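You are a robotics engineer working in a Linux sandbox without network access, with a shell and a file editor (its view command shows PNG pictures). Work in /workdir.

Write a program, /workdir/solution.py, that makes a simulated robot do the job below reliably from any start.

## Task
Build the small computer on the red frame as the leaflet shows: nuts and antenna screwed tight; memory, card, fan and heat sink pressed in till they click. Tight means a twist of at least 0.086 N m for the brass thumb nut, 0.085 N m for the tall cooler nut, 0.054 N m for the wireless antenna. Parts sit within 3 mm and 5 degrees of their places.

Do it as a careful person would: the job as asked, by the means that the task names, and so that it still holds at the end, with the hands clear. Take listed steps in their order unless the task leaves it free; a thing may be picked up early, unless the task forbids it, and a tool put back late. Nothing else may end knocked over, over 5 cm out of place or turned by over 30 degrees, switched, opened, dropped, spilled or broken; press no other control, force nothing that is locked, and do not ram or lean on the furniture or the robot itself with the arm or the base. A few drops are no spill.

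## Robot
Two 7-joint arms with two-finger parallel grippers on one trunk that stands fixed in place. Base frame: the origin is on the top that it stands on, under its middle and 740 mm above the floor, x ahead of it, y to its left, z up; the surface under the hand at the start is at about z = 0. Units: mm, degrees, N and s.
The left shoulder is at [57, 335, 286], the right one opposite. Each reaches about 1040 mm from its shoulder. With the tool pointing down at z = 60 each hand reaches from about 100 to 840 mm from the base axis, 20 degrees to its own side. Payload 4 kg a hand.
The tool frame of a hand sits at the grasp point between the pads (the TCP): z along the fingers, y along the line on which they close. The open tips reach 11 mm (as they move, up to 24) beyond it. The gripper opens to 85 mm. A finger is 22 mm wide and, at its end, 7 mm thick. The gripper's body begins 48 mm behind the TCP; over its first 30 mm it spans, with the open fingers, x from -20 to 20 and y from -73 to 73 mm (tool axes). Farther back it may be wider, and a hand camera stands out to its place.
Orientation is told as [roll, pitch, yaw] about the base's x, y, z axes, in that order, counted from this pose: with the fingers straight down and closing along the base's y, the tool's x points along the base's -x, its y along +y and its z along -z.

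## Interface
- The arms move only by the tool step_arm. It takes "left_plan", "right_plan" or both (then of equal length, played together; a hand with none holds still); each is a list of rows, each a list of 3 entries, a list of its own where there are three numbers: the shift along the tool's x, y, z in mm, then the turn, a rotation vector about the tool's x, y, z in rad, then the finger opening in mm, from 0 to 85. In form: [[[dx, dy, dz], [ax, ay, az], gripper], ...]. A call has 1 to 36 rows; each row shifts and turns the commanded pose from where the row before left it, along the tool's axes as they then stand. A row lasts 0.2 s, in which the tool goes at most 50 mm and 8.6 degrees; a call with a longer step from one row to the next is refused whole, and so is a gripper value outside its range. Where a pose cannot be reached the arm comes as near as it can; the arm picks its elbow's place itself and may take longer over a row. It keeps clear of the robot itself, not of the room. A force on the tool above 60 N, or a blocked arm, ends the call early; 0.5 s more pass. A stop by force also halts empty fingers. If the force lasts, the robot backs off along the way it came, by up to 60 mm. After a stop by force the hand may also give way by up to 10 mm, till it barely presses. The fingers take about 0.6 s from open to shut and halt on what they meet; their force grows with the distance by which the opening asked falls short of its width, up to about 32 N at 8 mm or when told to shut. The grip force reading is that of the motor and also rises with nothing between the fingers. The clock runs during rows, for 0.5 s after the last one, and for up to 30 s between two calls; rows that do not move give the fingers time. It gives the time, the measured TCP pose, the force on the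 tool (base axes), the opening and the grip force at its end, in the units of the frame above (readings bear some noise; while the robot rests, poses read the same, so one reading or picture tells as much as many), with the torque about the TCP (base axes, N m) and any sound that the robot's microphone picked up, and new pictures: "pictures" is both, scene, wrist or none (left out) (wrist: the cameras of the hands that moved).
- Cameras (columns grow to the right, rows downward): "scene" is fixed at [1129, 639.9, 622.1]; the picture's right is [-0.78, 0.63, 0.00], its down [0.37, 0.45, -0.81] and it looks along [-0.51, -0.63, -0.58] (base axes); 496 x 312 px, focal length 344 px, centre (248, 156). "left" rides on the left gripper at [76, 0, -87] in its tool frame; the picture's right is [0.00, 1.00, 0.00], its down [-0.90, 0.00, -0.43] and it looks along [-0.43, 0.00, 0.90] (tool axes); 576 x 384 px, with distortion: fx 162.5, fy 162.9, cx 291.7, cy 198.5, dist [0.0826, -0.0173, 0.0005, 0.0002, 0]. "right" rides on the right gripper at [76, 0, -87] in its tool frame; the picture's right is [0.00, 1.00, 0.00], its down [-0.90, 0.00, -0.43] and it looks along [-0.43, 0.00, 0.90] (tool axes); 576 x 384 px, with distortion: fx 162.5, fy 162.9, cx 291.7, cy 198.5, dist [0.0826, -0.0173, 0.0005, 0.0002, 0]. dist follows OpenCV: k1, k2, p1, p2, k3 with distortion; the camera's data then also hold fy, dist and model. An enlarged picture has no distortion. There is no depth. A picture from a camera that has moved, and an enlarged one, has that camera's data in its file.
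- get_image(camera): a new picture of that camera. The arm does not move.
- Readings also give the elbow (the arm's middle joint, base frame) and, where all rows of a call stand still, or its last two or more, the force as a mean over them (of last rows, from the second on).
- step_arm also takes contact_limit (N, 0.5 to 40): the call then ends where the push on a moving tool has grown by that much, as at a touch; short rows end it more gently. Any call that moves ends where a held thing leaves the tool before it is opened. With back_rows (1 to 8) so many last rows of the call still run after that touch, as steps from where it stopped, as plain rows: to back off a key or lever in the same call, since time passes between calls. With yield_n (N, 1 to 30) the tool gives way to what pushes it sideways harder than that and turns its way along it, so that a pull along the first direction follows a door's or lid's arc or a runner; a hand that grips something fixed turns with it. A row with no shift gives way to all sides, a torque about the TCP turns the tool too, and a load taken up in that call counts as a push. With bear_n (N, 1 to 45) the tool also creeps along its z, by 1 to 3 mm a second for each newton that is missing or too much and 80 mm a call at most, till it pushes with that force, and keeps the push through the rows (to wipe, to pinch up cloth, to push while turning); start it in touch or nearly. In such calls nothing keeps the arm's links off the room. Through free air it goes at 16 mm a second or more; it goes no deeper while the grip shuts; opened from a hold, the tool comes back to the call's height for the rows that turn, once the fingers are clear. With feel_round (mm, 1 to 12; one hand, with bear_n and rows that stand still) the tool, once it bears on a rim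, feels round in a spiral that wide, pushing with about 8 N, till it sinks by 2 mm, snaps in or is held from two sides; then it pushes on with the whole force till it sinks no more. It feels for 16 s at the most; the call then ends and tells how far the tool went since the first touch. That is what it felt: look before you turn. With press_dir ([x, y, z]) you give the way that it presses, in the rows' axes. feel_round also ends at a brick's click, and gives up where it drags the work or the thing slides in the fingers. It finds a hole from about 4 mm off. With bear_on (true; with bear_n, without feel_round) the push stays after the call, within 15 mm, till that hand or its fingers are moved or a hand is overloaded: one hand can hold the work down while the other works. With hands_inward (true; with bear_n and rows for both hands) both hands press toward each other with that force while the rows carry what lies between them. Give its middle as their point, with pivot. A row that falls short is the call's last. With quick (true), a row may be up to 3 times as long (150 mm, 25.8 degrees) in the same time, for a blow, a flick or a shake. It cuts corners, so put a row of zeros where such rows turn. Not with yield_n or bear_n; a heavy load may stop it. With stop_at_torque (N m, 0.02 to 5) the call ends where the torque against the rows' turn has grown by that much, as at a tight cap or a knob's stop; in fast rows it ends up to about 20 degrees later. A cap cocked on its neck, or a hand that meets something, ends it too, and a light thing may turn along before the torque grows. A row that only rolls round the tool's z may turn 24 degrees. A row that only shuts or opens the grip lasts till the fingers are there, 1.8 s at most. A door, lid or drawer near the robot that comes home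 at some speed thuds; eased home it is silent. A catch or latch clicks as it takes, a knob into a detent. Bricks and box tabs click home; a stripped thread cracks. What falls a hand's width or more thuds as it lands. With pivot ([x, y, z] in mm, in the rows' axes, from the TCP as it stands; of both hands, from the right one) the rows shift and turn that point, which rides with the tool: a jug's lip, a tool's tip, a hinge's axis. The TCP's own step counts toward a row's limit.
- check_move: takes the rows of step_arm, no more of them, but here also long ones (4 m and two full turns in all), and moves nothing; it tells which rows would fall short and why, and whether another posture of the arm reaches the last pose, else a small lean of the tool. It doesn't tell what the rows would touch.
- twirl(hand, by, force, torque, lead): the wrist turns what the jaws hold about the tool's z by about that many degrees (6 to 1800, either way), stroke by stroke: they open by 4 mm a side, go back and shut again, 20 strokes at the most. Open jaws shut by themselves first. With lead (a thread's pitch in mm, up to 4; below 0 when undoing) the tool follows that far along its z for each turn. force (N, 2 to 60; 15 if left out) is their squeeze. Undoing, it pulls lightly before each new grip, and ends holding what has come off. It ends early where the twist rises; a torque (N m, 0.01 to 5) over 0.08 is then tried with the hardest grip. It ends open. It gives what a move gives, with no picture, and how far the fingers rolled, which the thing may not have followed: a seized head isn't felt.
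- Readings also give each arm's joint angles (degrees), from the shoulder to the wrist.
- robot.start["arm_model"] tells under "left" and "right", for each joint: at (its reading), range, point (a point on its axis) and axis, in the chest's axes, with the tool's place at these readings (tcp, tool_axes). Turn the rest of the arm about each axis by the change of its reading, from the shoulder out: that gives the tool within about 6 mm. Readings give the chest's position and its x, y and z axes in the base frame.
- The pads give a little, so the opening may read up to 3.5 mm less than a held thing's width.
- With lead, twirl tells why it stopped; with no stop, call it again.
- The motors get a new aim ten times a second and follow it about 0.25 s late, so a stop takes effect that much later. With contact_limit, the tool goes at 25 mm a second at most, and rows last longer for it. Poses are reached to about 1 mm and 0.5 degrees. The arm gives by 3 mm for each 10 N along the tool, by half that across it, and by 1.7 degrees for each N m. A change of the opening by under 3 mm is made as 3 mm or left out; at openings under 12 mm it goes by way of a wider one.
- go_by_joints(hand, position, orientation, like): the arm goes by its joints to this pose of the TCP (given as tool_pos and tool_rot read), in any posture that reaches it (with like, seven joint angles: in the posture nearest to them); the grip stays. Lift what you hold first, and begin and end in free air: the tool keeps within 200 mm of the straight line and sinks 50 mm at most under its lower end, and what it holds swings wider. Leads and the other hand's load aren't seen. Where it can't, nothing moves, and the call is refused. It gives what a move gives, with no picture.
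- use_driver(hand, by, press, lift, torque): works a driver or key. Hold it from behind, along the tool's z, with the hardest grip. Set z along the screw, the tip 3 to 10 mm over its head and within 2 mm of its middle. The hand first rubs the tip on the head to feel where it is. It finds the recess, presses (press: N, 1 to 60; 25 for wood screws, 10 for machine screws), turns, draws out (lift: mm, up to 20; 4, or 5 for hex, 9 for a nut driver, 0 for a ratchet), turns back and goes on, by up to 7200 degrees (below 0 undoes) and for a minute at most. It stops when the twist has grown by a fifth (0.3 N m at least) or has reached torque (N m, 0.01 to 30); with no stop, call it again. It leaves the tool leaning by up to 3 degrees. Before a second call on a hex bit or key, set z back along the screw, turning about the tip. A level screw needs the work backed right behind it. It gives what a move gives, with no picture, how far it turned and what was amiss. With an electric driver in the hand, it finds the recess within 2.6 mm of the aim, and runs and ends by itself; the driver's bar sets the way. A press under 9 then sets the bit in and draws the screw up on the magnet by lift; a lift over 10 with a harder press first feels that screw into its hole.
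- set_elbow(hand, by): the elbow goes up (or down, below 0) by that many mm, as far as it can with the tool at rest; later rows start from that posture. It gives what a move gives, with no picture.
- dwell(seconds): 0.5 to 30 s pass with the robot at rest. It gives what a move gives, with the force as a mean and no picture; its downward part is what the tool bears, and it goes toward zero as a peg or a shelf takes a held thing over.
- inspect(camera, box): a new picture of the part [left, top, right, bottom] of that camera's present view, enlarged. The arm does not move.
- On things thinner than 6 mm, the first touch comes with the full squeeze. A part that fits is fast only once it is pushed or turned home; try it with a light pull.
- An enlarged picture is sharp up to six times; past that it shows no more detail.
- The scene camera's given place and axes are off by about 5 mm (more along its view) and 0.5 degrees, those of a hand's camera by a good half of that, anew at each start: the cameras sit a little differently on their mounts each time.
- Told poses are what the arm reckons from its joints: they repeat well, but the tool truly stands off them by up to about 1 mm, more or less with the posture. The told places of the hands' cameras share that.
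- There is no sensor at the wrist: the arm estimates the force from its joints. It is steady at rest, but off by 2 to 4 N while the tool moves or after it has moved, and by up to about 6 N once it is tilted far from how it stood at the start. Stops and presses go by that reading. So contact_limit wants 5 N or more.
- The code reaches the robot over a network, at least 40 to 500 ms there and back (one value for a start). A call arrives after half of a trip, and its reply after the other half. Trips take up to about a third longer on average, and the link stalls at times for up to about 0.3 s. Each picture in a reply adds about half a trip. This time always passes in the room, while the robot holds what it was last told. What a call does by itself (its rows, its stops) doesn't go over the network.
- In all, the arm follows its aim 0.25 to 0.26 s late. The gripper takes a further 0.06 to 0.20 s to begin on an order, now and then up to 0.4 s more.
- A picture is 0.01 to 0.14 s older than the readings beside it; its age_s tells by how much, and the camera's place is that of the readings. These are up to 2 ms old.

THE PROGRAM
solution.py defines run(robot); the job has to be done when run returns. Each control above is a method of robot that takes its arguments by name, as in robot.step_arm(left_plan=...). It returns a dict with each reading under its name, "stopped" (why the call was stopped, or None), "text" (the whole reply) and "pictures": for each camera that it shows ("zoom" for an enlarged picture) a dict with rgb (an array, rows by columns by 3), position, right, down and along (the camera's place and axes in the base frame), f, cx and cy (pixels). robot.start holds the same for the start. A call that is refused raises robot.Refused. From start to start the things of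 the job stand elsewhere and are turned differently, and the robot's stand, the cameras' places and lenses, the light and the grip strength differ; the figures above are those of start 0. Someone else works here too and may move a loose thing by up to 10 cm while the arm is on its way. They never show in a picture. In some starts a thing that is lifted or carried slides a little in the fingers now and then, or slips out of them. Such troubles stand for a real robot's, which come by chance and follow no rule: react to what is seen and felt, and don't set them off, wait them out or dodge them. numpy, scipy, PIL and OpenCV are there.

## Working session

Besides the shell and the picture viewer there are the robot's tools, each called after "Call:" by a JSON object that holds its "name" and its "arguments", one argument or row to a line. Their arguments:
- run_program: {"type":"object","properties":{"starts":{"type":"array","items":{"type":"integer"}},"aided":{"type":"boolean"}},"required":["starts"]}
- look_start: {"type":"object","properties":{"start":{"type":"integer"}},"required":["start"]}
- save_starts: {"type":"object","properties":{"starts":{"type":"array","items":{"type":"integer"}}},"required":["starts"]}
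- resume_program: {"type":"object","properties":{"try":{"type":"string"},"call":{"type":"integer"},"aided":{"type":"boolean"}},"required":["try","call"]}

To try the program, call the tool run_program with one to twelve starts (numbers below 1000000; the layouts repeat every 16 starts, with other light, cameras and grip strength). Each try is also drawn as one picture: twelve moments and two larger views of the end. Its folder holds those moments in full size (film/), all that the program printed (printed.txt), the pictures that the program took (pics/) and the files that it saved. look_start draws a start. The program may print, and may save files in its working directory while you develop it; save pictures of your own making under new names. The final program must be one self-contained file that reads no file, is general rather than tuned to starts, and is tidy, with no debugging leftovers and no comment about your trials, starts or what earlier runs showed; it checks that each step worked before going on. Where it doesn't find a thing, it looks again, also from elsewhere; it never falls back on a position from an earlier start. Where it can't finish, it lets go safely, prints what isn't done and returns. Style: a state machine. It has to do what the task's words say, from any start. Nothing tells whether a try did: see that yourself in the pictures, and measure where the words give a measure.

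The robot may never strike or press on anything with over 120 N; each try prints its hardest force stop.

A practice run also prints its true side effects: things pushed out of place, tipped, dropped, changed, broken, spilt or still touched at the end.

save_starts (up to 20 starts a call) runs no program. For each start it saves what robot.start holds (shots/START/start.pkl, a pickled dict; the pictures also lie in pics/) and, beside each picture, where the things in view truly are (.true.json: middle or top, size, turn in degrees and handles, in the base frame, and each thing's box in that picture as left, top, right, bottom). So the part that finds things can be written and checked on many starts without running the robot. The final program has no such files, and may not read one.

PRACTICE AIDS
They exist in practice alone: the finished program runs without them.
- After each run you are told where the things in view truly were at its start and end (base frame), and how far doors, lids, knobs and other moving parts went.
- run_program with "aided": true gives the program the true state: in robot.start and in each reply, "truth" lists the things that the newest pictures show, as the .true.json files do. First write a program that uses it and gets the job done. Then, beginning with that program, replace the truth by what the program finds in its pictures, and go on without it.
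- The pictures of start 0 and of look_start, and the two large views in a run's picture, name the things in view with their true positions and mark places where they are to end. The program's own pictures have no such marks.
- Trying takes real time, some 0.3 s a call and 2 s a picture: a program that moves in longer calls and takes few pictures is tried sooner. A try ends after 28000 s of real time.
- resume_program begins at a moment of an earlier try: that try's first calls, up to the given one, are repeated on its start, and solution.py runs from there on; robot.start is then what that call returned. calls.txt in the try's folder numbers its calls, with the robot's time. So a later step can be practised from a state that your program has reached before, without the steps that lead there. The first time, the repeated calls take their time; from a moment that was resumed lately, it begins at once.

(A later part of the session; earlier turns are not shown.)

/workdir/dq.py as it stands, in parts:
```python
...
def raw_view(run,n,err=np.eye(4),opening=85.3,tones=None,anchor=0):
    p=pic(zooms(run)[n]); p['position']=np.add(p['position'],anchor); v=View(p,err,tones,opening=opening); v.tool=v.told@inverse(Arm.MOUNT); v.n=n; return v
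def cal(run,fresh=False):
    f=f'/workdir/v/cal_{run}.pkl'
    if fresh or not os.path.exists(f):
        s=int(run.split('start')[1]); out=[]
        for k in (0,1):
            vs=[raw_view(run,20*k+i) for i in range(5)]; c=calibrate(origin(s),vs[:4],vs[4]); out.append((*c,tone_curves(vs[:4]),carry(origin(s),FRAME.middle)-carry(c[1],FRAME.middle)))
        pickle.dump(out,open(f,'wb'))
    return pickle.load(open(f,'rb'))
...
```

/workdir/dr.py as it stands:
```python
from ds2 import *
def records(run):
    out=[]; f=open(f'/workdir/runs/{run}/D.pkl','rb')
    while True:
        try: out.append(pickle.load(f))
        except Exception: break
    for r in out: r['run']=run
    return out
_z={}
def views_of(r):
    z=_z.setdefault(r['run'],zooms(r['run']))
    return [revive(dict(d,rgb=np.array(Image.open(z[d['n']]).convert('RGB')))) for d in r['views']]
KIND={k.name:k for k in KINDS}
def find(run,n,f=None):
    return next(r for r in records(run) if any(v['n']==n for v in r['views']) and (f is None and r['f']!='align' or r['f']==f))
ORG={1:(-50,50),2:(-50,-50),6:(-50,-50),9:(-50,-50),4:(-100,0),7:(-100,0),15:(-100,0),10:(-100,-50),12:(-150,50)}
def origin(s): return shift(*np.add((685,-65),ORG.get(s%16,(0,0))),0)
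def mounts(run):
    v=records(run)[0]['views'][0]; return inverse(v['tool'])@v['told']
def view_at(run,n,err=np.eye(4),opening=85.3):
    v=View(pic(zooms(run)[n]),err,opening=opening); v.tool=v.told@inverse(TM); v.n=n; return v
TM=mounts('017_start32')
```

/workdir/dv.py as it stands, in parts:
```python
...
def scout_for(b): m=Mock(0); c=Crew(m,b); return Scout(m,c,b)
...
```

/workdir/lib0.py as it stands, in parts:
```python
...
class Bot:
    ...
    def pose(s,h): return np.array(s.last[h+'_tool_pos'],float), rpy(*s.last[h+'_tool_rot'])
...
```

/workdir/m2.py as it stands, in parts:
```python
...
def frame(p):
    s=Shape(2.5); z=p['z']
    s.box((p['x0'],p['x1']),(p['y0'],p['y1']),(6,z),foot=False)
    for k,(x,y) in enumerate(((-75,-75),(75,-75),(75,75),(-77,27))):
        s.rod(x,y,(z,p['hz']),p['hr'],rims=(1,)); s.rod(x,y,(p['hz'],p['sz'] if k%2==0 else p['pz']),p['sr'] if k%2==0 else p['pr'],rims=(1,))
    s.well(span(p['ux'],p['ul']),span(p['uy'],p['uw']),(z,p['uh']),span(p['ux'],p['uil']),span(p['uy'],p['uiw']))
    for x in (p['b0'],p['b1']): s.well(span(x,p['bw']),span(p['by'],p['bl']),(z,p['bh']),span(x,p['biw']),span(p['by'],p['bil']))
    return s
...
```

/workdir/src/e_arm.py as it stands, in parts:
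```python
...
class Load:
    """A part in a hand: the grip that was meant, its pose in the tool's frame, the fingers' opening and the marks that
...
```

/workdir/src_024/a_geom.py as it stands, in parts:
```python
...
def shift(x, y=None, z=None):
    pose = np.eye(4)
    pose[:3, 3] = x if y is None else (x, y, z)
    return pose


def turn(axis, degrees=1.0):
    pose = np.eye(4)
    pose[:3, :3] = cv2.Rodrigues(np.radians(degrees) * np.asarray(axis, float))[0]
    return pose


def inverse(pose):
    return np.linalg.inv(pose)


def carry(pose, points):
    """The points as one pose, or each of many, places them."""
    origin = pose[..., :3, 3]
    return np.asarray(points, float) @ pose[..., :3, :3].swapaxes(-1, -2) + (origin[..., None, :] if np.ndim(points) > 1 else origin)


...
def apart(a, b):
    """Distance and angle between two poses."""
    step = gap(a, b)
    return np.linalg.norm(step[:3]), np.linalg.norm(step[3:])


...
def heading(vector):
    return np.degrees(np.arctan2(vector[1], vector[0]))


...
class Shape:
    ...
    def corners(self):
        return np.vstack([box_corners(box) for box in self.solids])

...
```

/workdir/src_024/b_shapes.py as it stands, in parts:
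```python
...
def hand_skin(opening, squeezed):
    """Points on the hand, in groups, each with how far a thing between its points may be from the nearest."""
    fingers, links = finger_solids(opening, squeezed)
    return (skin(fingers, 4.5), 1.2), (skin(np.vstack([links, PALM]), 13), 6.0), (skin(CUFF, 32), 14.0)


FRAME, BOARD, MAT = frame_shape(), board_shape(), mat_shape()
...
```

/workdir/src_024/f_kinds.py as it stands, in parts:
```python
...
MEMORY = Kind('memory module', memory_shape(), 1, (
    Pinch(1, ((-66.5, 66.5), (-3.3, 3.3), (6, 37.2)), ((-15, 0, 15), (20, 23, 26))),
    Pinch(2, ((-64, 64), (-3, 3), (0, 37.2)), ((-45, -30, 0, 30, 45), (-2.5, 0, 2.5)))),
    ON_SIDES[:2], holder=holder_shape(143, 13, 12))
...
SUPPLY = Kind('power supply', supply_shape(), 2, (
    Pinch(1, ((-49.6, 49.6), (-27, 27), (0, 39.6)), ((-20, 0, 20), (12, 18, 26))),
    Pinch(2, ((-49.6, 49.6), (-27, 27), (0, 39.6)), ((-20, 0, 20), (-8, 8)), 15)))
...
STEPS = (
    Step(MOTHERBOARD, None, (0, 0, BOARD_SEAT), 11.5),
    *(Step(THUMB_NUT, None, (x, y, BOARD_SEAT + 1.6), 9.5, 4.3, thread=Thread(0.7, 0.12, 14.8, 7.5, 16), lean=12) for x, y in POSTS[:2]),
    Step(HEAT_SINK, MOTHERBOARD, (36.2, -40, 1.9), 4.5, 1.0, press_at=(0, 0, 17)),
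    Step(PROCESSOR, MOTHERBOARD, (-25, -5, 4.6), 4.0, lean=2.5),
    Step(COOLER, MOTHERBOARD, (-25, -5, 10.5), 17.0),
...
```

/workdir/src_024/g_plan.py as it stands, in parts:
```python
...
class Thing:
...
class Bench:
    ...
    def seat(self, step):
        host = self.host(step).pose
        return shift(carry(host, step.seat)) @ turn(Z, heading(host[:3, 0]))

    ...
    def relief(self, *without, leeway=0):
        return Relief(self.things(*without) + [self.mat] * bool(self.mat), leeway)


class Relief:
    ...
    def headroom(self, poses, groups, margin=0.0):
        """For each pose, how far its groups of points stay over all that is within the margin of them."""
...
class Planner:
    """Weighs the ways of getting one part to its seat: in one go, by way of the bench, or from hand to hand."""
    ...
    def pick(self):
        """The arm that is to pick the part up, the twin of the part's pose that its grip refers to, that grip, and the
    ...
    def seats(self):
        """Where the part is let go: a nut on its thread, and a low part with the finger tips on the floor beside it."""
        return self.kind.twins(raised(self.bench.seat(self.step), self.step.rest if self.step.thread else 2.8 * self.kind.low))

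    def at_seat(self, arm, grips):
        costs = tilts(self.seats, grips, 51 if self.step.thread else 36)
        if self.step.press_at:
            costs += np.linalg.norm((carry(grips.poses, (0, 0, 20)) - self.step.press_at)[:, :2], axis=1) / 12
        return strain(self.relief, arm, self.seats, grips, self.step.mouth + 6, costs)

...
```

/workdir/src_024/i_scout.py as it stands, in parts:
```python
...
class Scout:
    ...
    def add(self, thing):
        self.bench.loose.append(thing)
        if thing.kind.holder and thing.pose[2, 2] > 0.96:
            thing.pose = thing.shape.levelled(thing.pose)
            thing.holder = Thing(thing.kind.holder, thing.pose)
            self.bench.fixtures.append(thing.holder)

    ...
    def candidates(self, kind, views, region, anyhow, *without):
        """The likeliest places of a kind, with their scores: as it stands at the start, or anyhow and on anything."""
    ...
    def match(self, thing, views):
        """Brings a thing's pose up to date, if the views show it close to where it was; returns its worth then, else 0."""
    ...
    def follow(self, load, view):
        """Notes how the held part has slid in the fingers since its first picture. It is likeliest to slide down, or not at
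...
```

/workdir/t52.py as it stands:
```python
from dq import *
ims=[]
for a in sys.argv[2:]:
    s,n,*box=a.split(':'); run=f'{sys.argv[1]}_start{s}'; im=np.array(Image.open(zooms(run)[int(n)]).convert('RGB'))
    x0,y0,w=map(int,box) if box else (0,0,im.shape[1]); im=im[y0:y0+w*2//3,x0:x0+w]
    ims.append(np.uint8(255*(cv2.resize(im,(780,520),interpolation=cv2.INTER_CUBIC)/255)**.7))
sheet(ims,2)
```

```bash
cd /workdir && export OMP_NUM_THREADS=1 && python3 - <<'E'
calls=[l.split() for l in open('runs/024_start116/calls.txt')]
n=-1
for c in calls:
    if c[3]=='inspect':
        n+=1
        if 1100<float(c[1])<1260: print(n,c[0],c[1],end=' | ')
print()
from dq import *
for n in range(128,150):
    v=raw_view('024_start116',n); print(n, np.round(v.tool[:3,3]), np.round(v.tool[:3,2],2), np.round(v.tool[:3,1],2))
E
```

```text
117 375 1100.1 | 118 377 1102.8 | 119 388 1122.2 | 120 390 1125.4 | 121 392 1131.1 | 122 395 1134.9 | 123 399 1141.3 | 124 401 1143.9 | 125 413 1177.2 | 126 415 1180.5 | 127 417 1184.5 | 128 421 1188.6 | 129 425 1195.1 | 130 427 1197.6 | 131 436 1219.1 | 132 438 1222.4 | 133 447 1257.7 | 134 448 1257.8 | 135 449 1257.9 | 136 451 1259.7 | 137 452 1259.8 | 138 453 1259.9 | 
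128 [635. 227.  56.] [ 0. -0. -1.] [ 0.01 -1.    0.  ]
129 [572.   7. 110.] [-0. -0. -1.] [ 0.01 -1.    0.  ]
130 [573.   6.  86.] [ 0.  0. -1.] [ 0.01 -1.   -0.  ]
131 [ 308. -343.  130.] [-0.01 -0.   -1.  ] [-0.03 -1.    0.  ]
132 [ 316. -353.  130.] [-0.  0. -1.] [ 0.98 -0.2  -0.  ]
133 [349. 108. 220.] [ 0. -0. -1.] [-1. -0. -0.]
134 [349. 108. 220.] [ 0. -0. -1.] [-1. -0. -0.]
135 [349. 108. 220.] [ 0. -0. -1.] [-1. -0. -0.]
136 [479. 209. 221.] [ 0. -0. -1.] [-1.   -0.01 -0.  ]
137 [480. 208. 221.] [ 0. -0. -1.] [-1.   -0.01 -0.  ]
138 [479. 208. 221.] [ 0. -0. -1.] [-1.   -0.01 -0.  ]
139 [350. 309. 220.] [ 0.  0. -1.] [-1.  0. -0.]
140 [350. 309. 220.] [ 0.  0. -1.] [-1.  0. -0.]
141 [350. 309. 220.] [ 0.  0. -1.] [-1.  0. -0.]
142 [480. 409. 221.] [-0.  0. -1.] [-1. -0.  0.]
143 [480. 409. 221.] [-0.  0. -1.] [-1.  0.  0.]
144 [480. 408. 221.] [-0.  0. -1.] [-1.  0.  0.]
145 [350. 508. 221.] [-0. -0. -1.] [-1. -0.  0.]
146 [350. 508. 221.] [-0. -0. -1.] [-1. -0.  0.]
147 [350. 508. 221.] [-0. -0. -1.] [-1. -0.  0.]
148 [ 351. -135.  220.] [ 0.  0. -1.] [1. 0. 0.]
149 [ 351. -136.  220.] [ 0.  0. -1.] [1. 0. 0.]
```

```bash
cd /workdir && export OMP_NUM_THREADS=1 && python3 t52.py 024 116:127 116:128 116:129 116:130 116:131 116:132 && cp v/a.png v/s116a.png
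```

```text
(no output)
```

View /workdir/v/s116a.png

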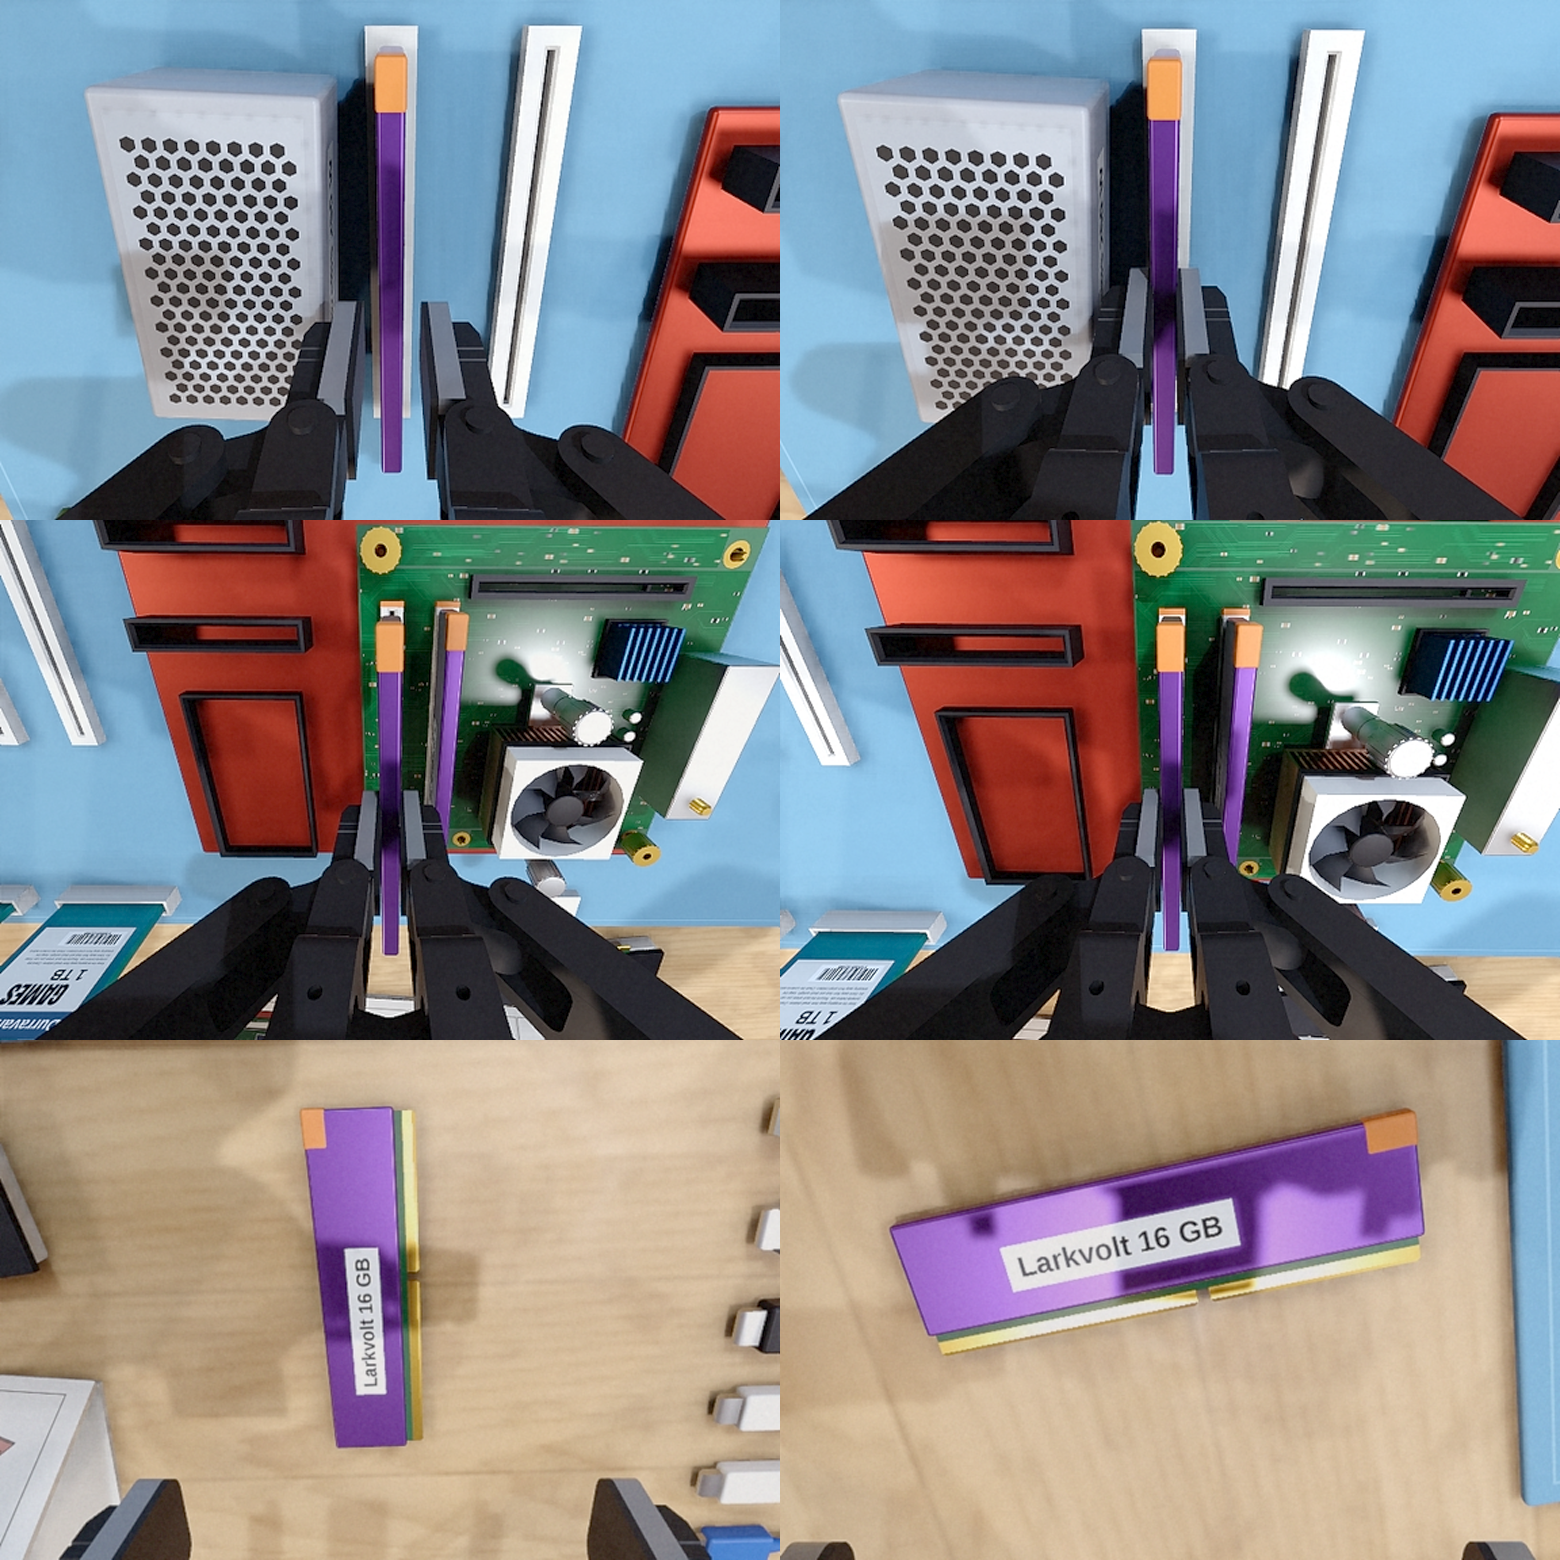

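```bash
cd /workdir && export OMP_NUM_THREADS=1 && cat t85.py | head -40; cat mock.py | head -60; grep -n "def scout_for" -A12 dv.py ds2.py dr.py dq.py ds.py | head -40; grep -n "MEMORY" src/f_kinds.py src/b_shapes.py; sed -n 1,110p src/f_kinds.py
```

```text
from dv import *
for run,n,k in (('023_start102',68,10),('022_start81',None,9)):
    if n is None:
        r=[q for q in records(run) if q['f']=='match' and q['kind']=='memory module' and q.get('ok')][-1]
    else: r=find(run,n)
    b,t=bench_of(r); s=scout_for(b)
    if t not in b.loose: b.loose.append(t)
    t.pose=r['out']
    for _ in range(3):
        P=Planner(b,s.crew,t,STEPS[k]); t0=time.process_time()
        try: a,e=P.shove(s.crew.nearest(t.middle))
        except Trouble as x: print(run,x); break
        print(run,t.middle.round(),'start',a[:3,3].round(),'way',gap(a,e)[:3].round(),'%.1fs'%(time.process_time()-t0)); t.balks+=(unit(gap(a,e)[:3]),)
"""A kinematic stand-in for the robot, to catch errors before a real try."""
from ds import *
class Mock:
    class Refused(Exception): pass
    def __init__(s,k):
        s.start=pickle.load(open(f'/workdir/shots/{k%16}/start.pkl','rb')); s.arms={n:Arm(s,n) for n in('left','right')}
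        s.pose={n:a.pose for n,a in s.arms.items()}; s.w=dict(left=85,right=85); s.t=0; s.j={n:a.roll for n,a in s.arms.items()}; s.calls=0
    def reply(s):
        r=dict(time=s.t,text='',stopped=None,pictures={}); s.calls+=1
        for n,T in s.pose.items():
            r[n+'_tool_pos']=T[:3,3].tolist(); r[n+'_tool_rot']=Rotation.from_matrix(T[:3,:3]@DOWNWARD[:3,:3]).as_euler('xyz',degrees=True).tolist()
            r[n+'_grip_width']=s.w[n]; r[n+'_force']=[0,0,0]; r[n+'_joint angles']=[0]*6+[s.j[n]*s.arms[n].side]
        return r
    def step_arm(s,**k):
        for n in s.pose:
            rows=k.get(n+'_plan')
            if rows is None: continue
            assert 1<=len(rows)<=36
            for d,a,g in rows:
                assert np.linalg.norm(d)<=50 and 0<=g<=85 and (np.degrees(np.linalg.norm(a))<=8.6 or (abs(a[0])+abs(a[1])==0 and np.degrees(abs(a[2]))<=24)),(d,a,g)
                s.pose[n]=s.pose[n]@shift(d)@turn(np.degrees(a)); s.w[n]=g; s.t+=.2
                st,tw,be,ro=s.arms[n].posture(s.pose[n]); s.j[n]+=wrapped(ro-s.j[n])
                if st>735 or st<250 or abs(s.j[n])>170 or be<12 or be>120: print('  LIMIT',n,s.pose[n][:3,3].round(),np.round([st,tw,be,s.j[n]]))
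        s.t+=.8; return s.reply()
    def go_by_joints(s,hand,position,orientation,like):
        T=shift(position); T[:3,:3]=Rotation.from_euler('xyz',orientation,degrees=True).as_matrix()@DOWNWARD[:3,:3]; s.pose[hand]=T; s.j[hand]=s.arms[hand].posture(T)[3]; return s.reply()
    def inspect(s,camera,box):
        assert 0<=box[0]<box[2]<=576 and 0<=box[1]<box[3]<=384,box
        c=s.pose[camera]@Arm.MOUNT; r=s.reply()
        r['pictures']['zoom']=dict(rgb=np.zeros((384,576,3),np.uint8),f=300,cx=288,cy=192,position=c[:3,3],down=c[:3,1],along=c[:3,2]); return r
dv.py:19:def scout_for(b): m=Mock(0); c=Crew(m,b); return Scout(m,c,b)
dv.py-20-def show(kind,found,truth):
dv.py-21-    ts=[t for t in truth if TRUE_NAMES[kind] in t['name']]; out=[]
dv.py-22-    for p,c in found:
dv.py-23-        m=carry(p,kind.shape.middle); t=min(ts,key=lambda t:np.linalg.norm(m-t['centre'])); d=np.linalg.norm(m-t['centre'])
dv.py-24-        out.append('%.2f%s'%(c,'*%.0fmm/%.0f:%d'%(d,angle_between(p[:3,2],Z),t['tilt']) if d<20 else ''))
dv.py-25-    return ' '.join(out)
src/f_kinds.py:132:MEMORY = Kind('memory module', memory_shape(), 1, (
src/f_kinds.py:149:KINDS = (MOTHERBOARD, SUPPLY, DRIVE, MEMORY, CARD, COOLER, FAN, PROCESSOR, HEAT_SINK, THUMB_NUT, TALL_NUT, ANTENNA)
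src/f_kinds.py:193:    *(Step(MEMORY, MOTHERBOARD, (-12.9, y, 2.0), 7.0, 2.5, press_at=(0, 0, 37.2)) for y in (45.9, 69.9)),


# --------------------------------------------------------------------------
# The parts, the ways to hold them, and the leaflet's steps.
# --------------------------------------------------------------------------

UPRIGHT = np.eye(4)
ON_SIDES = (turn(X, 90), turn(X, -90), turn(Y, 90), turn(Y, -90))
UPSIDE_DOWN = turn(X, 180)


@dataclass
class Grips:
    """Poses of the tool in a part's frame, with the widths that they span, the openings with which the fingers come and
    go, and how poor a hold each gives."""
    poses: np.ndarray
    widths: np.ndarray
    openings: np.ndarray
    costs: np.ndarray

    def __getitem__(self, chosen):
        chosen = np.atleast_1d(chosen)
        return Grips(self.poses[chosen], self.widths[chosen], self.openings[chosen], self.costs[chosen])

    def __len__(self):
        return len(self.poses)


def slack(width, extra=8.0):
    """The opening with which the fingers pass by a part of this width."""
    return float(np.clip(width + extra, 14, 85))


@dataclass
class Pinch:
    """Two opposite faces of a box on a part, and places between them for the finger tips."""
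    axis: int
    box: tuple
    tips: tuple
    step: float = 5.0       # degrees between the tool's leans
    play: float = 8.0       # how much wider than the box the fingers open
    cost: float = 0.0

    def grips(self, shape):
        low, high = np.transpose(self.box)
        closing, width = np.eye(3)[self.axis], high[self.axis] - low[self.axis]
        first = np.eye(3)[(self.axis + 1) % 3]
        tips = list(self.tips)
        tips.insert(self.axis, [(low + high)[self.axis] / 2])
        poses = np.array([axes_pose(tip, closing, carry(turn(closing, angle), first)) @ shift(0, 0, -tip_reach(width))
                          for tip in itertools.product(*tips) for angle in np.arange(0, 360, self.step)])

        size = np.delete(high - low, self.axis)
        counts = np.insert(np.clip(size // 1.5, 8, 40).astype(int), self.axis, 1)
        face = list(itertools.product(*(np.linspace(a, b, 2 * count + 1)[1::2] for a, b, count in zip(low, high, counts))))
        x, z = (np.float32(inverse(poses)[:, axis]) @ np.float32(np.c_[face, np.ones(len(face))]).T for axis in (0, 2))
        covered = (np.abs(x) < 11) & (np.abs(z - np.float32(tip_reach(width) - 19)) < 18.2)
        share = np.minimum(covered.mean(1) * size.prod() / min(0.8 * size.prod(), 15 * min(size.min(), 18)), 1)
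        poses, share = poses[share > 0.45], share[share > 0.45]

        hand = np.vstack([points for points, _ in hand_skin(width + 1, width + 1)])
        free = ~within(poses, hand, shape.solids) & ~within(inverse(poses), shape.points[::3], hand_solids(slack(width))[6:], 3)
        poses, share = poses[free], share[free]
        costs = self.cost + 5 * (1 - share) ** 2 + np.abs(carry(inverse(poses), shape.middle)[:, 0]) / 25
        poses = np.concatenate([poses, poses @ turn(Z, 180)])
        return poses, np.full(len(poses), width), np.full(len(poses), slack(width, self.play)), np.tile(costs, 2)


@dataclass(eq=False)
class Kind:
    name: str
    shape: Shape
    turns: int                          # in so many places round its z it looks the same; 0: in all
    pinches: tuple
    rests: tuple = (UPRIGHT,)           # the stances in which it may be put down
    levels: tuple = (MAT_TOP / 2,)      # about how high its foot may be at the start
    holder: Shape = None                # what it stands in or on at the start
    topples: bool = False               # whether it is likely to be found lying
    low: bool = False                   # whether its sides are so low that the fingers have to feel for the right height

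    @cached_property
    def grips(self):
        return Grips(*(np.concatenate(column) for column in zip(*(pinch.grips(self.shape) for pinch in self.pinches))))

    @property
    def stances(self):
        """The ways in which it can lie, other than on a thin edge."""
        others = np.array([UPSIDE_DOWN, *{0: ON_SIDES[:1], 1: ON_SIDES, 2: ON_SIDES[::2], 4: ON_SIDES[:1]}[self.turns]])
        sizes = np.ptp(carry(others, box_corners(self.shape.bounds)), axis=1)
        return UPRIGHT, *others[sizes[:, 2] < 4.2 * sizes[:, :2].min(1)]

    def twins(self, pose, count=24):
        """The poses that can't be told from this one."""
        if self.turns:
            return np.array([pose @ turn(Z, 360 * k / self.turns) for k in range(self.turns)])
        return np.array([pose @ turn(Z, heading(pose[2]) + 360 * k / count) for k in range(count)])

    def offset(self, pose, place):
        """How far a pose is from a place: sideways, upward, and in degrees."""
        step = carry(inverse(place), carry(pose, self.shape.middle * (1, 1, 0))) - self.shape.middle * (1, 1, 0)
        angle = min(apart(twin, place)[1] for twin in self.twins(pose)) if self.turns else angle_between(pose[:3, 2], place[:3, 2])
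        return np.linalg.norm(step[:2]), step[2], angle


def barrel(radius, zs, tips):
    """The pinch across a round part."""
    return Pinch(1, ((-1, 1), (-radius, radius), zs), (np.arange(-4.5, 5, 1.5), tips))


LYING = (UPRIGHT, turn(Y, 90))
```

```bash
cd /workdir && export OMP_NUM_THREADS=1 && sed -n 110,198p src/f_kinds.py; cat > t90.py <<'E'
from dv import *
run='024_start116'; c=cal(run); F=origin(116)
def V(n,k=0,op=85.3): return raw_view(run,n,c[k][0],op,*c[k][3:])
b=Bench(); b.frame=Thing(FRAME,F); b.mat=Thing(MAT,shift(carry(F,(-20,50,0))))
for st in STEPS[:10]:
    b.mounted.append(Thing(st.kind.shape,b.seat(st),st.kind))
s=scout_for(b); vs=[V(125),V(126)]
found=s.candidates(MEMORY,vs,np.array([[560,700],[180,270]]),False); t=Thing(MEMORY.shape,found[0][0],MEMORY); print(s.match(t,vs),t.middle,heading(t.pose[:3,0]))
found=s.candidates(SUPPLY,vs,np.array([[560,720],[220,340]]),False); p=Thing(SUPPLY.shape,found[0][0],SUPPLY); print(s.match(p,vs),p.middle); s.add(t); s.add(p)
arm=s.crew.arms[0]; P=Planner(b,s.crew,t,STEPS[10]); a,tw,g,op=P.pick(); print(a.name,(tw@g.poses[0])[:3,3],g.poses[0].round(2),op)
v=V(128,0,6); print(v.tool[:3,3]); L=Load(t,g,inverse(v.tool)@t.pose,6); print(G(inverse(L.pose)),G(g.poses[0]))
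for n in (128,129,130):
    v=V(n,0,6); s.follow(L,v); print(n,G(inverse(L.pose)).round(2) if hasattr(G(L.pose),'round') else G(inverse(L.pose)),apart(inverse(L.pose),g.poses[0]))
pickle.dump((b.frame.pose,t.pose,p.pose,g.poses,L.pose),open('v/t90.pkl','wb'))
g2=replace(g,poses=inverse(L.pose)[None]); P=Planner(b,s.crew,t,STEPS[10])
print(P.at_seat(arm,g),P.at_seat(arm,g2))
E
python3 t90.py
```

```text
LYING = (UPRIGHT, turn(Y, 90))
ANY_WAY = (*LYING, UPSIDE_DOWN)
MOTHERBOARD = Kind('motherboard', BOARD, 1, (
    Pinch(1, (span(-2.5, 74), span(-74, 22), (1.6, 31.4)), ((0,), (11,))),), levels=(26,), holder=holder_shape(160, 130, 20, -20))
THUMB_NUT = Kind('brass thumb nut', thumb_nut_shape(), 0, (
    barrel(7.4, (4, 16), (3.5, 5, 6.5, 8, 9.5, 11, 12.5)),
    Pinch(2, ((-4.5, 4.5), (-4.5, 4.5), (0, 16)), ((-4, 0, 4), (-4, 0, 4)), 15)),
    (*ANY_WAY, turn(Y, 115)), (0, MAT_TOP), topples=True)
HEAT_SINK = Kind('heat sink', heat_sink_shape(), 2, tuple(
    Pinch(axis, ((-11, 11), (-11, 11), (0, 17)), ((-6, -3, 0, 3, 6), (3, 5, 7, 9, 11, 13))) for axis in (0, 1)),
    (*ANY_WAY, ON_SIDES[0]))
PROCESSOR = Kind('processor', processor_shape(), 1, (
    *(Pinch(axis, ((-20, 20), (-20, 20), (0, 1.4)), ((0,), (-1.4, 4)), play=4.6) for axis in (0, 1)),
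    *(Pinch(axis, ((-17.5, 17.5), (-17.5, 17.5), (1.4, 6)), ((0,), (1.9, 2.5)), cost=4) for axis in (0, 1))),
    levels=(MAT_TOP / 2, 16), holder=holder_shape(30, 30, 10, -10), low=True)
COOLER = Kind('cooler', cooler_shape(), 2, (
    Pinch(1, ((-27, 27), (-27, 27), (0, 26)), ((-12, 0, 12), (6, 10, 14, 18))),
    Pinch(2, ((-27, 27), (-27, 27), (0, 26)), ((0,), (-10, 10)), 15)))
TALL_NUT = Kind('tall cooler nut', tall_nut_shape(), 0, (barrel(7, (20.3, 36), (12, 17, 22, 24.5, 27, 30, 33)),), LYING)
FAN = Kind('fan', fan_shape(), 4, (
    Pinch(1, ((-25, 25), (-25, 25), (0, 15)), ((-8, 0, 8), (2, 4, 6, 7.5, 9, 11, 13))),
    Pinch(2, ((-25, 25), (-25, 25), (0, 15)), ((-8, 8), (-14, 14)), 15)))
MEMORY = Kind('memory module', memory_shape(), 1, (
    Pinch(1, ((-66.5, 66.5), (-3.3, 3.3), (6, 37.2)), ((-15, 0, 15), (20, 23, 26))),
    Pinch(2, ((-64, 64), (-3, 3), (0, 37.2)), ((-45, -30, 0, 30, 45), (-2.5, 0, 2.5)))),
    ON_SIDES[:2], holder=holder_shape(143, 13, 12))
ANTENNA = Kind('antenna', antenna_shape(), 0, (barrel(6, (0, 31), (8, 12, 16, 20)),), LYING)
CARD = Kind('graphics card', card_shape(), 1, (
    Pinch(0, ((-8, 8), (-66, 66), (8, 60.7)), ((-12, 0, 12), (38, 44))),
    Pinch(2, ((-8, -2), (-41, 41), (0, 64)), ((-6, -3, 0, 4), (-32, 0, 32)))), ON_SIDES[2:], holder=holder_shape(30.5, 114, 7.3), topples=True)
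DRIVE = Kind('drive', drive_shape(), 2, (
    Pinch(0, ((-3.3, 3.3), (-34.7, 34.7), (0, 99.8)), ((0,), (74, 80))),
    Pinch(1, ((-3.3, 3.3), (-34.7, 34.7), (0, 99.8)), ((-2.8, 0, 2.8), (30, 50, 74, 80)))),
    ON_SIDES[2:3], holder=holder_shape(15, 77, 14))
SUPPLY = Kind('power supply', supply_shape(), 2, (
    Pinch(1, ((-49.6, 49.6), (-27, 27), (0, 39.6)), ((-20, 0, 20), (12, 18, 26))),
    Pinch(2, ((-49.6, 49.6), (-27, 27), (0, 39.6)), ((-20, 0, 20), (-8, 8)), 15)))

# The big ones come first: what has been found is left out of the search for the rest.
KINDS = (MOTHERBOARD, SUPPLY, DRIVE, MEMORY, CARD, COOLER, FAN, PROCESSOR, HEAT_SINK, THUMB_NUT, TALL_NUT, ANTENNA)


@dataclass
class Thread:
    pitch: float
    torque: float       # asked of the wrist, somewhat over what counts as tight
    width: float        # where the fingers turn it
    tips: float         # how far over its seat the finger tips stay
    top: float          # where the stretch that they touch ends


@dataclass
class Step:
    kind: Kind
    host: Kind          # the part that takes it; None for the frame
    seat: tuple         # its place on the host
    mouth: float        # how far over its seat it first meets the host
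    rest: float = 0.0   # how far over its seat it stays before it is pressed or screwed home
    press_at: tuple = None
    thread: Thread = None
    snug: bool = False  # whether its bay leaves it next to no play lengthwise
    lean: float = 3.5   # by how many degrees it may seem to be off and still be in

    def easing(self, way):
        """Poses over the seat by which a snug part dips one end into its bay, sets it against the wall there and comes
        level. It sways all the while, so as not to come to rest on the rim."""
        sizes = np.ptp(self.kind.shape.bounds, axis=0)[:2]
        along, tilt = way * np.eye(3)[sizes.argmax()], np.degrees(8 / sizes.max())
        across, end = np.cross(Z, along), along * sizes.max() / 2
        stages = np.array([(0, -1.5, -2.5, tilt), (17, 4.5, -2.5, tilt), (20, 4.5, 1.5, tilt), (33, 4.5, 1.5, 0), (34, 5, 0.5, 0)])
        depths, pushes, tilts = (np.interp(range(35), stages[:, 0], column) for column in stages.T[1:])
        return [shift(end + (self.mouth - depth) * Z + push * along + np.sin(k * np.pi / 2) * across) @ turn(across, tilt) @ shift(-end)
                for k, (depth, push, tilt) in enumerate(zip(depths, pushes, tilts))]


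STEPS = (
    Step(MOTHERBOARD, None, (0, 0, BOARD_SEAT), 11.5),
    *(Step(THUMB_NUT, None, (x, y, BOARD_SEAT + 1.6), 9.5, 4.3, thread=Thread(0.7, 0.12, 14.8, 7.5, 16), lean=12) for x, y in POSTS[:2]),
    Step(HEAT_SINK, MOTHERBOARD, (36.2, -40, 1.9), 4.5, 1.0, press_at=(0, 0, 17)),
    Step(PROCESSOR, MOTHERBOARD, (-25, -5, 4.6), 4.0, lean=2.5),
    Step(COOLER, MOTHERBOARD, (-25, -5, 10.5), 17.0),
    *(Step(TALL_NUT, MOTHERBOARD, (x, -5, 12.8), 13.5, 4.9, thread=Thread(0.7, 0.12, 14, 25.5, 36), lean=12) for x in (15, -65)),
    Step(FAN, COOLER, (0, 0, 22.0), 4.5, 1.0, press_at=(0, 0, 15)),
    *(Step(MEMORY, MOTHERBOARD, (-12.9, y, 2.0), 7.0, 2.5, press_at=(0, 0, 37.2)) for y in (45.9, 69.9)),
    Step(ANTENNA, MOTHERBOARD, (-30.3, -74.6, 31.6), 8.0, 3.7, thread=Thread(1.3, 0.082, 12, 14, 31), lean=12),
    Step(CARD, MOTHERBOARD, (67, -10, 2.0), 7.5, 1.2, press_at=(-5, 0, 64)),
    *(Step(DRIVE, None, (x, 148, PLATE_TOP), 20.5, snug=True) for x in (82, 42)),
    Step(SUPPLY, None, (-42, 148, PLATE_TOP), 8.0, snug=True),
)
0.5379592826933496 [634.9  225.57  24.78] 0.14626481369081668
0.6824445297552889 [644.6  270.39  25.35]
left [619.85 225.53  57.51] [[  1.     0.     0.   -15.  ]
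 [  0.    -1.     0.     0.  ]
 [  0.     0.    -1.    51.53]
 [  0.     0.     0.     1.  ]] 14.0
[634.59 226.32  54.81]
[ -0.26   0.75  48.83 179.89   0.48   0.04] [-15.     0.    51.53 180.     0.     0.  ]
128 [ -0.26   0.75  48.83 179.89   0.48   0.04] (np.float64(15.003967227482983), np.float64(0.329058606467685))
129 [ -0.36   0.72  48.56 179.89   0.48  -0.22] (np.float64(14.951308306110539), np.float64(0.3566088010519954))
130 [ -0.39   0.67  48.5  179.89   0.48  -0.15] (np.float64(14.933429542500367), np.float64(0.3389696800154946))
[[2.55]] [[inf]]
```

```bash
cd /workdir && export OMP_NUM_THREADS=1 && cat >> t90.py <<'E'
for x in (-15,0,15):
  for z in (45.53,47,48.53,50,51.53,53):
    out=[]
    for y in (-1,-.5,0,.5,1):
        T=shift(x,y,z)@turn(X,180); gg=replace(g,poses=T[None]); tools=P.seats@T
        out.append('%.2f(%.1f)'%(P.at_seat(arm,gg).min(),P.relief.headroom(tools,hand_skin(14.0,6.6))[0]))
    print(x,z,out)
for n in range(117,125):
    v=V(n); print(n,v.tool[:3,3].round(1))
for m in b.mounted: print(m.kind.name,m.corners[:,2].max().round(1))
E
python3 t90.py; grep -n "def hand_skin" -B42 -A14 src/b_shapes.py
```

```text
0.5379592826933496 [634.9  225.57  24.78] 0.14626481369081668
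0.6824445297552889 [644.6  270.39  25.35]
left [619.85 225.53  57.51] [[  1.     0.     0.   -15.  ]
 [  0.    -1.     0.     0.  ]
 [  0.     0.    -1.    51.53]
 [  0.     0.     0.     1.  ]] 14.0
[634.59 226.32  54.81]
[ -0.26   0.75  48.83 179.89   0.48   0.04] [-15.     0.    51.53 180.     0.     0.  ]
128 [ -0.26   0.75  48.83 179.89   0.48   0.04] (np.float64(15.003967227482983), np.float64(0.329058606467685))
129 [ -0.36   0.72  48.56 179.89   0.48  -0.22] (np.float64(14.951308306110539), np.float64(0.3566088010519954))
130 [ -0.39   0.67  48.5  179.89   0.48  -0.15] (np.float64(14.933429542500367), np.float64(0.3389696800154946))
[[2.55]] [[inf]]
-15 45.53 ['inf(-3.2)', 'inf(-3.2)', 'inf(-3.2)', 'inf(-3.2)', 'inf(-3.2)']
-15 47 ['inf(-1.7)', 'inf(-1.7)', 'inf(-1.7)', 'inf(-1.7)', 'inf(-1.7)']
-15 48.53 ['inf(-0.2)', 'inf(-0.2)', 'inf(-0.2)', 'inf(-0.2)', 'inf(-0.2)']
-15 50 ['2.55(1.3)', '2.55(1.3)', '2.55(1.3)', '2.55(1.3)', '1.40(1.3)']
-15 51.53 ['2.55(2.8)', '2.55(2.8)', '2.55(2.8)', '2.55(2.8)', '1.25(2.8)']
-15 53 ['2.55(4.3)', '2.55(4.3)', '2.55(4.3)', '2.55(4.3)', '1.25(4.3)']
0 45.53 ['inf(-3.2)', 'inf(-3.2)', 'inf(-3.2)', 'inf(-3.2)', 'inf(-3.2)']
0 47 ['inf(-1.7)', 'inf(-1.7)', 'inf(-1.7)', 'inf(-1.7)', 'inf(-1.7)']
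0 48.53 ['inf(-0.2)', 'inf(-0.2)', 'inf(-0.2)', 'inf(-0.2)', 'inf(-0.2)']
0 50 ['1.38(1.3)', '1.34(1.3)', '1.30(1.3)', '1.34(1.3)', '0.24(1.3)']
0 51.53 ['1.38(2.8)', '1.34(2.8)', '1.30(2.8)', '1.34(2.8)', '0.08(2.8)']
0 53 ['1.38(4.3)', '1.34(4.3)', '1.30(4.3)', '1.34(4.3)', '0.08(4.3)']
15 45.53 ['inf(-3.2)', 'inf(-3.2)', 'inf(-3.2)', 'inf(-3.2)', 'inf(-3.2)']
15 47 ['inf(-1.7)', 'inf(-1.7)', 'inf(-1.7)', 'inf(-1.7)', 'inf(-1.7)']
15 48.53 ['inf(-0.2)', 'inf(-0.2)', 'inf(-0.2)', 'inf(-0.2)', 'inf(-0.2)']
15 50 ['2.55(1.3)', '2.55(1.3)', '2.55(1.3)', '2.55(1.3)', '1.40(1.3)']
15 51.53 ['2.55(2.8)', '2.55(2.8)', '2.55(2.8)', '2.55(2.8)', '1.25(2.8)']
15 53 ['2.55(4.3)', '2.55(4.3)', '2.55(4.3)', '2.55(4.3)', '1.25(4.3)']
117 [560.  -68.9 116. ]
118 [560.2 -68.5  91.9]
119 [623.4 181.1 136.9]
120 [634.9 189.3 137.2]
121 [634.4 180.9  75.7]
122 [634.6 180.4  53.5]
123 [572.8 -18.  111.7]
124 [572.6 -17.4  86.6]
motherboard 60.5
brass thumb nut 41.6
brass thumb nut 41.6
heat sink 42.9
processor 34.6
cooler 60.5
tall cooler nut 73.3
tall cooler nut 73.3
fan 71.5
memory module 63.6
246-def pads_shape(opening):
247-    """The outlines of the finger pads, in the tool's frame."""
248-    shape, tip = Shape(1.0), tip_reach(opening)
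249-    for side in (-1, 1):
250-        inner, grey, outer = (side * (opening / 2 + depth) for depth in (0.2, 1.7, 6.8))
251-        shape.line((11, grey, tip - 36), (11, grey, tip - 7))
252-        shape.line((11, outer, tip - 36), (11, outer, tip - 7))
253-        shape.line((11, grey, tip - 37.5), (11, outer, tip - 37.5))
254-        shape.line((9.7, grey, tip - 1.65), (9.7, outer, tip - 1.65))
255-        shape.line((6, inner, tip), (-6, inner, tip))
256-        shape.line((-11, inner, tip - 7), (-11, inner, tip - 26))
257-    return shape
258-
259-
260-def tip_reach(opening):
261-    """How far the finger tips stand beyond the TCP."""
262-    return np.sqrt(57.15 ** 2 - (opening / 2 - 4.9) ** 2) - 31.6
263-
264-
265-def finger_solids(opening, squeezed=None):
266-    """Boxes round the fingers and round their links, in the tool's frame, over the way from opening to squeezed."""
267-    squeezed = opening if squeezed is None else squeezed
268-    tip, inner, half = tip_reach(squeezed), squeezed / 2, opening / 2
269-    fingers = (((-11, 11), (inner, half + 7), (tip - 38, tip)),
270-               ((-8, 8), (half + 6, half + 11), (tip - 14, tip - 5)),
271-               ((-8, 8), (half + 6, half + 14), (tip - 38, tip - 14)))
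272-    links = (((-14, 14), (half + 3, half + 24), (tip - 55, tip - 33)),
273-             ((-20, 20), (max(half - 20, 3), max(half + 28, 55)), (-70, tip - 48)))
274-    return [np.array([[(xs[0], low, zs[0]), (xs[1], high, zs[1])] for xs, ys, zs in group for low, high in (ys, (-ys[1], -ys[0]))])
275-            for group in (fingers, links)]
276-
277-
278-PALM = np.array([[(-21, -58, -100), (21, 58, -48)], [(-33, -26, -100), (33, 26, -62)],
279-                 [(-57, -16, -116), (-33, 16, -86)], [(60, -13, -120), (100, 13, -82)]], float)
280-CUFF = np.array([[(-43, -25, -350), (43, 25, -84)], [(-25, -43, -350), (25, 43, -84)], [(38, -47, -168), (80, 47, -118)]], float)
281-
282-
283-def hand_solids(opening):
284-    return np.vstack([*finger_solids(opening), PALM, CUFF])
285-
286-
287-@lru_cache(None)
288:def hand_skin(opening, squeezed):
289-    """Points on the hand, in groups, each with how far a thing between its points may be from the nearest."""
290-    fingers, links = finger_solids(opening, squeezed)
291-    return (skin(fingers, 4.5), 1.2), (skin(np.vstack([links, PALM]), 13), 6.0), (skin(CUFF, 32), 14.0)
292-
293-
294-FRAME, BOARD, MAT = frame_shape(), board_shape(), mat_shape()
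295-LEAFLET_MARGIN, LEAFLET = leaflet_shapes()
```

```bash
cd /workdir && export OMP_NUM_THREADS=1 && python3 - <<'E'
calls=[l.split() for l in open('runs/024_start112/calls.txt')]
n=-1; T={}
for c in calls:
    if c[3]=='inspect':
        n+=1; T[n]=c[1]
from dq import *
for n in range(128,200):
    v=raw_view('024_start112',n); print(n,T[n], np.round(v.tool[:3,3]), np.round(v.tool[:3,2],2), np.round(v.tool[:3,1],1))
E
```

```text
128 1185.4 [658. -71. 117.] [-0.  0. -1.] [-0. -1. -0.]
129 1188.3 [658. -71.  94.] [-0.  0. -1.] [-0. -1. -0.]
130 1209.7 [725. 182. 136.] [ 0.  0. -1.] [-0.2 -1.  -0. ]
131 1213.3 [734. 190. 136.] [ 0.  0. -1.] [-1.   0.1 -0. ]
132 1218.9 [732. 180.  78.] [ 0.08  0.   -1.  ] [-0. -1. -0.]
133 1223.0 [733. 180.  55.] [ 0.08  0.   -1.  ] [-0. -1. -0.]
134 1233.1 [655. -15. 230.] [ 0.06 -0.04 -1.  ] [-0.9  0.5 -0.1]
135 1236.2 [737. 190. 148.] [-0. -0. -1.] [-1.   0.1  0. ]
136 1240.0 [726. 182. 148.] [-0.  0. -1.] [-0.2 -1.   0. ]
137 1242.8 [725. 181. 208.] [ 0.  0. -1.] [-0.2 -1.  -0. ]
138 1246.3 [736. 190. 208.] [ 0.03  0.   -1.  ] [-1.  0. -0.]
139 1248.8 [734. 174. 140.] [ 0.  0. -1.] [-1.   0.1 -0. ]
140 1252.4 [724. 166. 140.] [-0. -0. -1.] [-0.2 -1.   0. ]
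141 1255.1 [722. 165. 129.] [-0. -0. -1.] [-0.2 -1.   0. ]
142 1258.7 [733. 173. 128.] [-0.    0.01 -1.  ] [-1.   0.1  0. ]
143 1274.5 [668. 157. 129.] [-0.  0. -1.] [-1.   0.1  0. ]
144 1278.1 [657. 149. 128.] [-0. -0. -1.] [-0.3 -1.   0. ]
145 1280.9 [657. 149. 189.] [-0.  0. -1.] [-0.3 -1.  -0. ]
146 1284.5 [668. 156. 189.] [ 0. -0. -1.] [-1.   0.1 -0. ]
147 1287.2 [726. 157. 139.] [-0.  0. -1.] [-1.   0.1  0. ]
148 1290.9 [715. 149. 139.] [-0. -0. -1.] [-0.3 -1.   0. ]
149 1293.9 [739. 136. 185.] [ 0.05 -0.01 -1.  ] [-0.3 -1.  -0. ]
150 1297.5 [751. 143. 184.] [ 0.08 -0.02 -1.  ] [-1.   0.1 -0.1]
151 1300.4 [787. 156. 139.] [ 0.13 -0.03 -0.99] [-1.   0.1 -0.1]
152 1304.1 [776. 148. 140.] [ 0.11 -0.02 -0.99] [-0.3 -1.  -0. ]
153 1307.0 [696. 137. 178.] [-0.  0. -1.] [-0.3 -1.   0. ]
154 1310.6 [707. 144. 180.] [ 0. -0. -1.] [-1.   0.1 -0. ]
155 1313.3 [734. 170. 132.] [ 0.  0. -1.] [-1.   0.1 -0. ]
156 1316.9 [724. 162. 132.] [-0.01 -0.   -1.  ] [-0.3 -1.   0. ]
157 1333.4 [667. 156. 129.] [ 0. -0. -1.] [-1.   0.1 -0. ]
158 1337.0 [656. 148. 128.] [ 0. -0. -1.] [-0.3 -1.   0. ]
159 1340.1 [656. 149. 189.] [-0.  0. -1.] [-0.3 -1.  -0. ]
160 1343.6 [667. 156. 189.] [-0.  0. -1.] [-1.   0.1  0. ]
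161 1346.2 [736. 155. 139.] [-0.  0. -1.] [-1.   0.1  0. ]
162 1349.8 [725. 147. 139.] [-0.  0. -1.] [-0.3 -1.  -0. ]
163 1352.6 [722. 164. 132.] [-0.  0. -1.] [-0.2 -1.  -0. ]
164 1356.1 [733. 172. 132.] [-0. -0. -1.] [-1.   0.1  0. ]
165 1372.1 [667. 156. 128.] [-0. -0. -1.] [-1.   0.1  0. ]
166 1375.6 [656. 149. 127.] [-0. -0. -1.] [-0.3 -1.   0. ]
167 1378.3 [656. 148. 187.] [-0.  0. -1.] [-0.3 -1.  -0. ]
168 1381.9 [667. 156. 188.] [ 0.01  0.   -1.  ] [-1.   0.1 -0. ]
169 1384.6 [783. 154. 142.] [ 0.13 -0.03 -0.99] [-1.   0.1 -0.1]
170 1388.3 [773. 146. 143.] [ 0.11 -0.02 -0.99] [-0.3 -1.  -0. ]
171 1391.1 [738. 135. 185.] [ 0.05 -0.01 -1.  ] [-0.3 -1.  -0. ]
172 1394.7 [748. 143. 185.] [ 0.07 -0.02 -1.  ] [-1.   0.1 -0.1]
173 1397.5 [734. 176. 140.] [ 0.  0. -1.] [-1.   0.1 -0. ]
174 1401.1 [723. 168. 140.] [ 0.  0. -1.] [-0.2 -1.  -0. ]
175 1403.9 [721. 162. 125.] [-0.  0. -1.] [-0.2 -1.  -0. ]
176 1407.4 [732. 170. 125.] [-0.  0. -1.] [-1.   0.1  0. ]
177 1431.4 [900. 161. 123.] [ 0.45 -0.09 -0.89] [-0.2 -1.  -0. ]
178 1435.0 [910. 169. 124.] [ 0.48 -0.09 -0.87] [-0.9  0.  -0.5]
179 1438.3 [910. 168. 184.] [ 0.51 -0.1  -0.85] [-0.9  0.  -0.5]
180 1442.3 [900. 161. 183.] [ 0.49 -0.1  -0.87] [-0.2 -1.   0. ]
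181 1446.0 [878. 117. 139.] [ 0.42 -0.11 -0.9 ] [-0.3 -1.  -0. ]
182 1449.8 [889. 124. 140.] [ 0.45 -0.11 -0.88] [-0.9  0.1 -0.5]
183 1452.9 [889. 231. 139.] [ 0.4  -0.05 -0.91] [-0.9 -0.  -0.4]
184 1456.8 [880. 223. 140.] [ 0.38 -0.05 -0.92] [-0.1 -1.  -0. ]
185 1460.1 [871.  64. 139.] [ 0.44 -0.15 -0.89] [-0.3 -1.   0. ]
186 1463.8 [882.  72. 140.] [ 0.47 -0.15 -0.87] [-0.9  0.1 -0.5]
187 1468.3 [449. 107. 220.] [ 0. -0. -1.] [-1.  0. -0.]
188 1468.5 [449. 107. 220.] [ 0. -0. -1.] [-1.  0. -0.]
189 1468.8 [449. 107. 220.] [ 0. -0. -1.] [-1.  0. -0.]
190 1470.7 [579. 208. 220.] [-0.  0. -1.] [-1. -0.  0.]
191 1471.0 [579. 208. 220.] [-0.  0. -1.] [-1. -0.  0.]
192 1471.2 [579. 208. 219.] [-0.  0. -1.] [-1. -0.  0.]
193 1473.2 [449. 307. 220.] [-0.  0. -1.] [-1. -0.  0.]
194 1473.5 [449. 307. 220.] [-0.  0. -1.] [-1. -0.  0.]
195 1473.7 [449. 306. 220.] [-0.  0. -1.] [-1. -0.  0.]
196 1475.7 [580. 407. 220.] [-0.  0. -1.] [-1. -0.  0.]
197 1475.9 [580. 407. 219.] [-0.  0. -1.] [-1. -0.  0.]
198 1476.2 [579. 407. 219.] [-0.  0. -1.] [-1. -0.  0.]
199 1478.3 [449. 507. 220.] [-0.  0. -1.] [-1.  0.  0.]
```

```bash
cd /workdir && export OMP_NUM_THREADS=1 && python3 t52.py 024 112:141 112:142 112:155 112:164 112:176 112:179 && cp v/a.png v/s112a.png
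```

```text
(no output)
```

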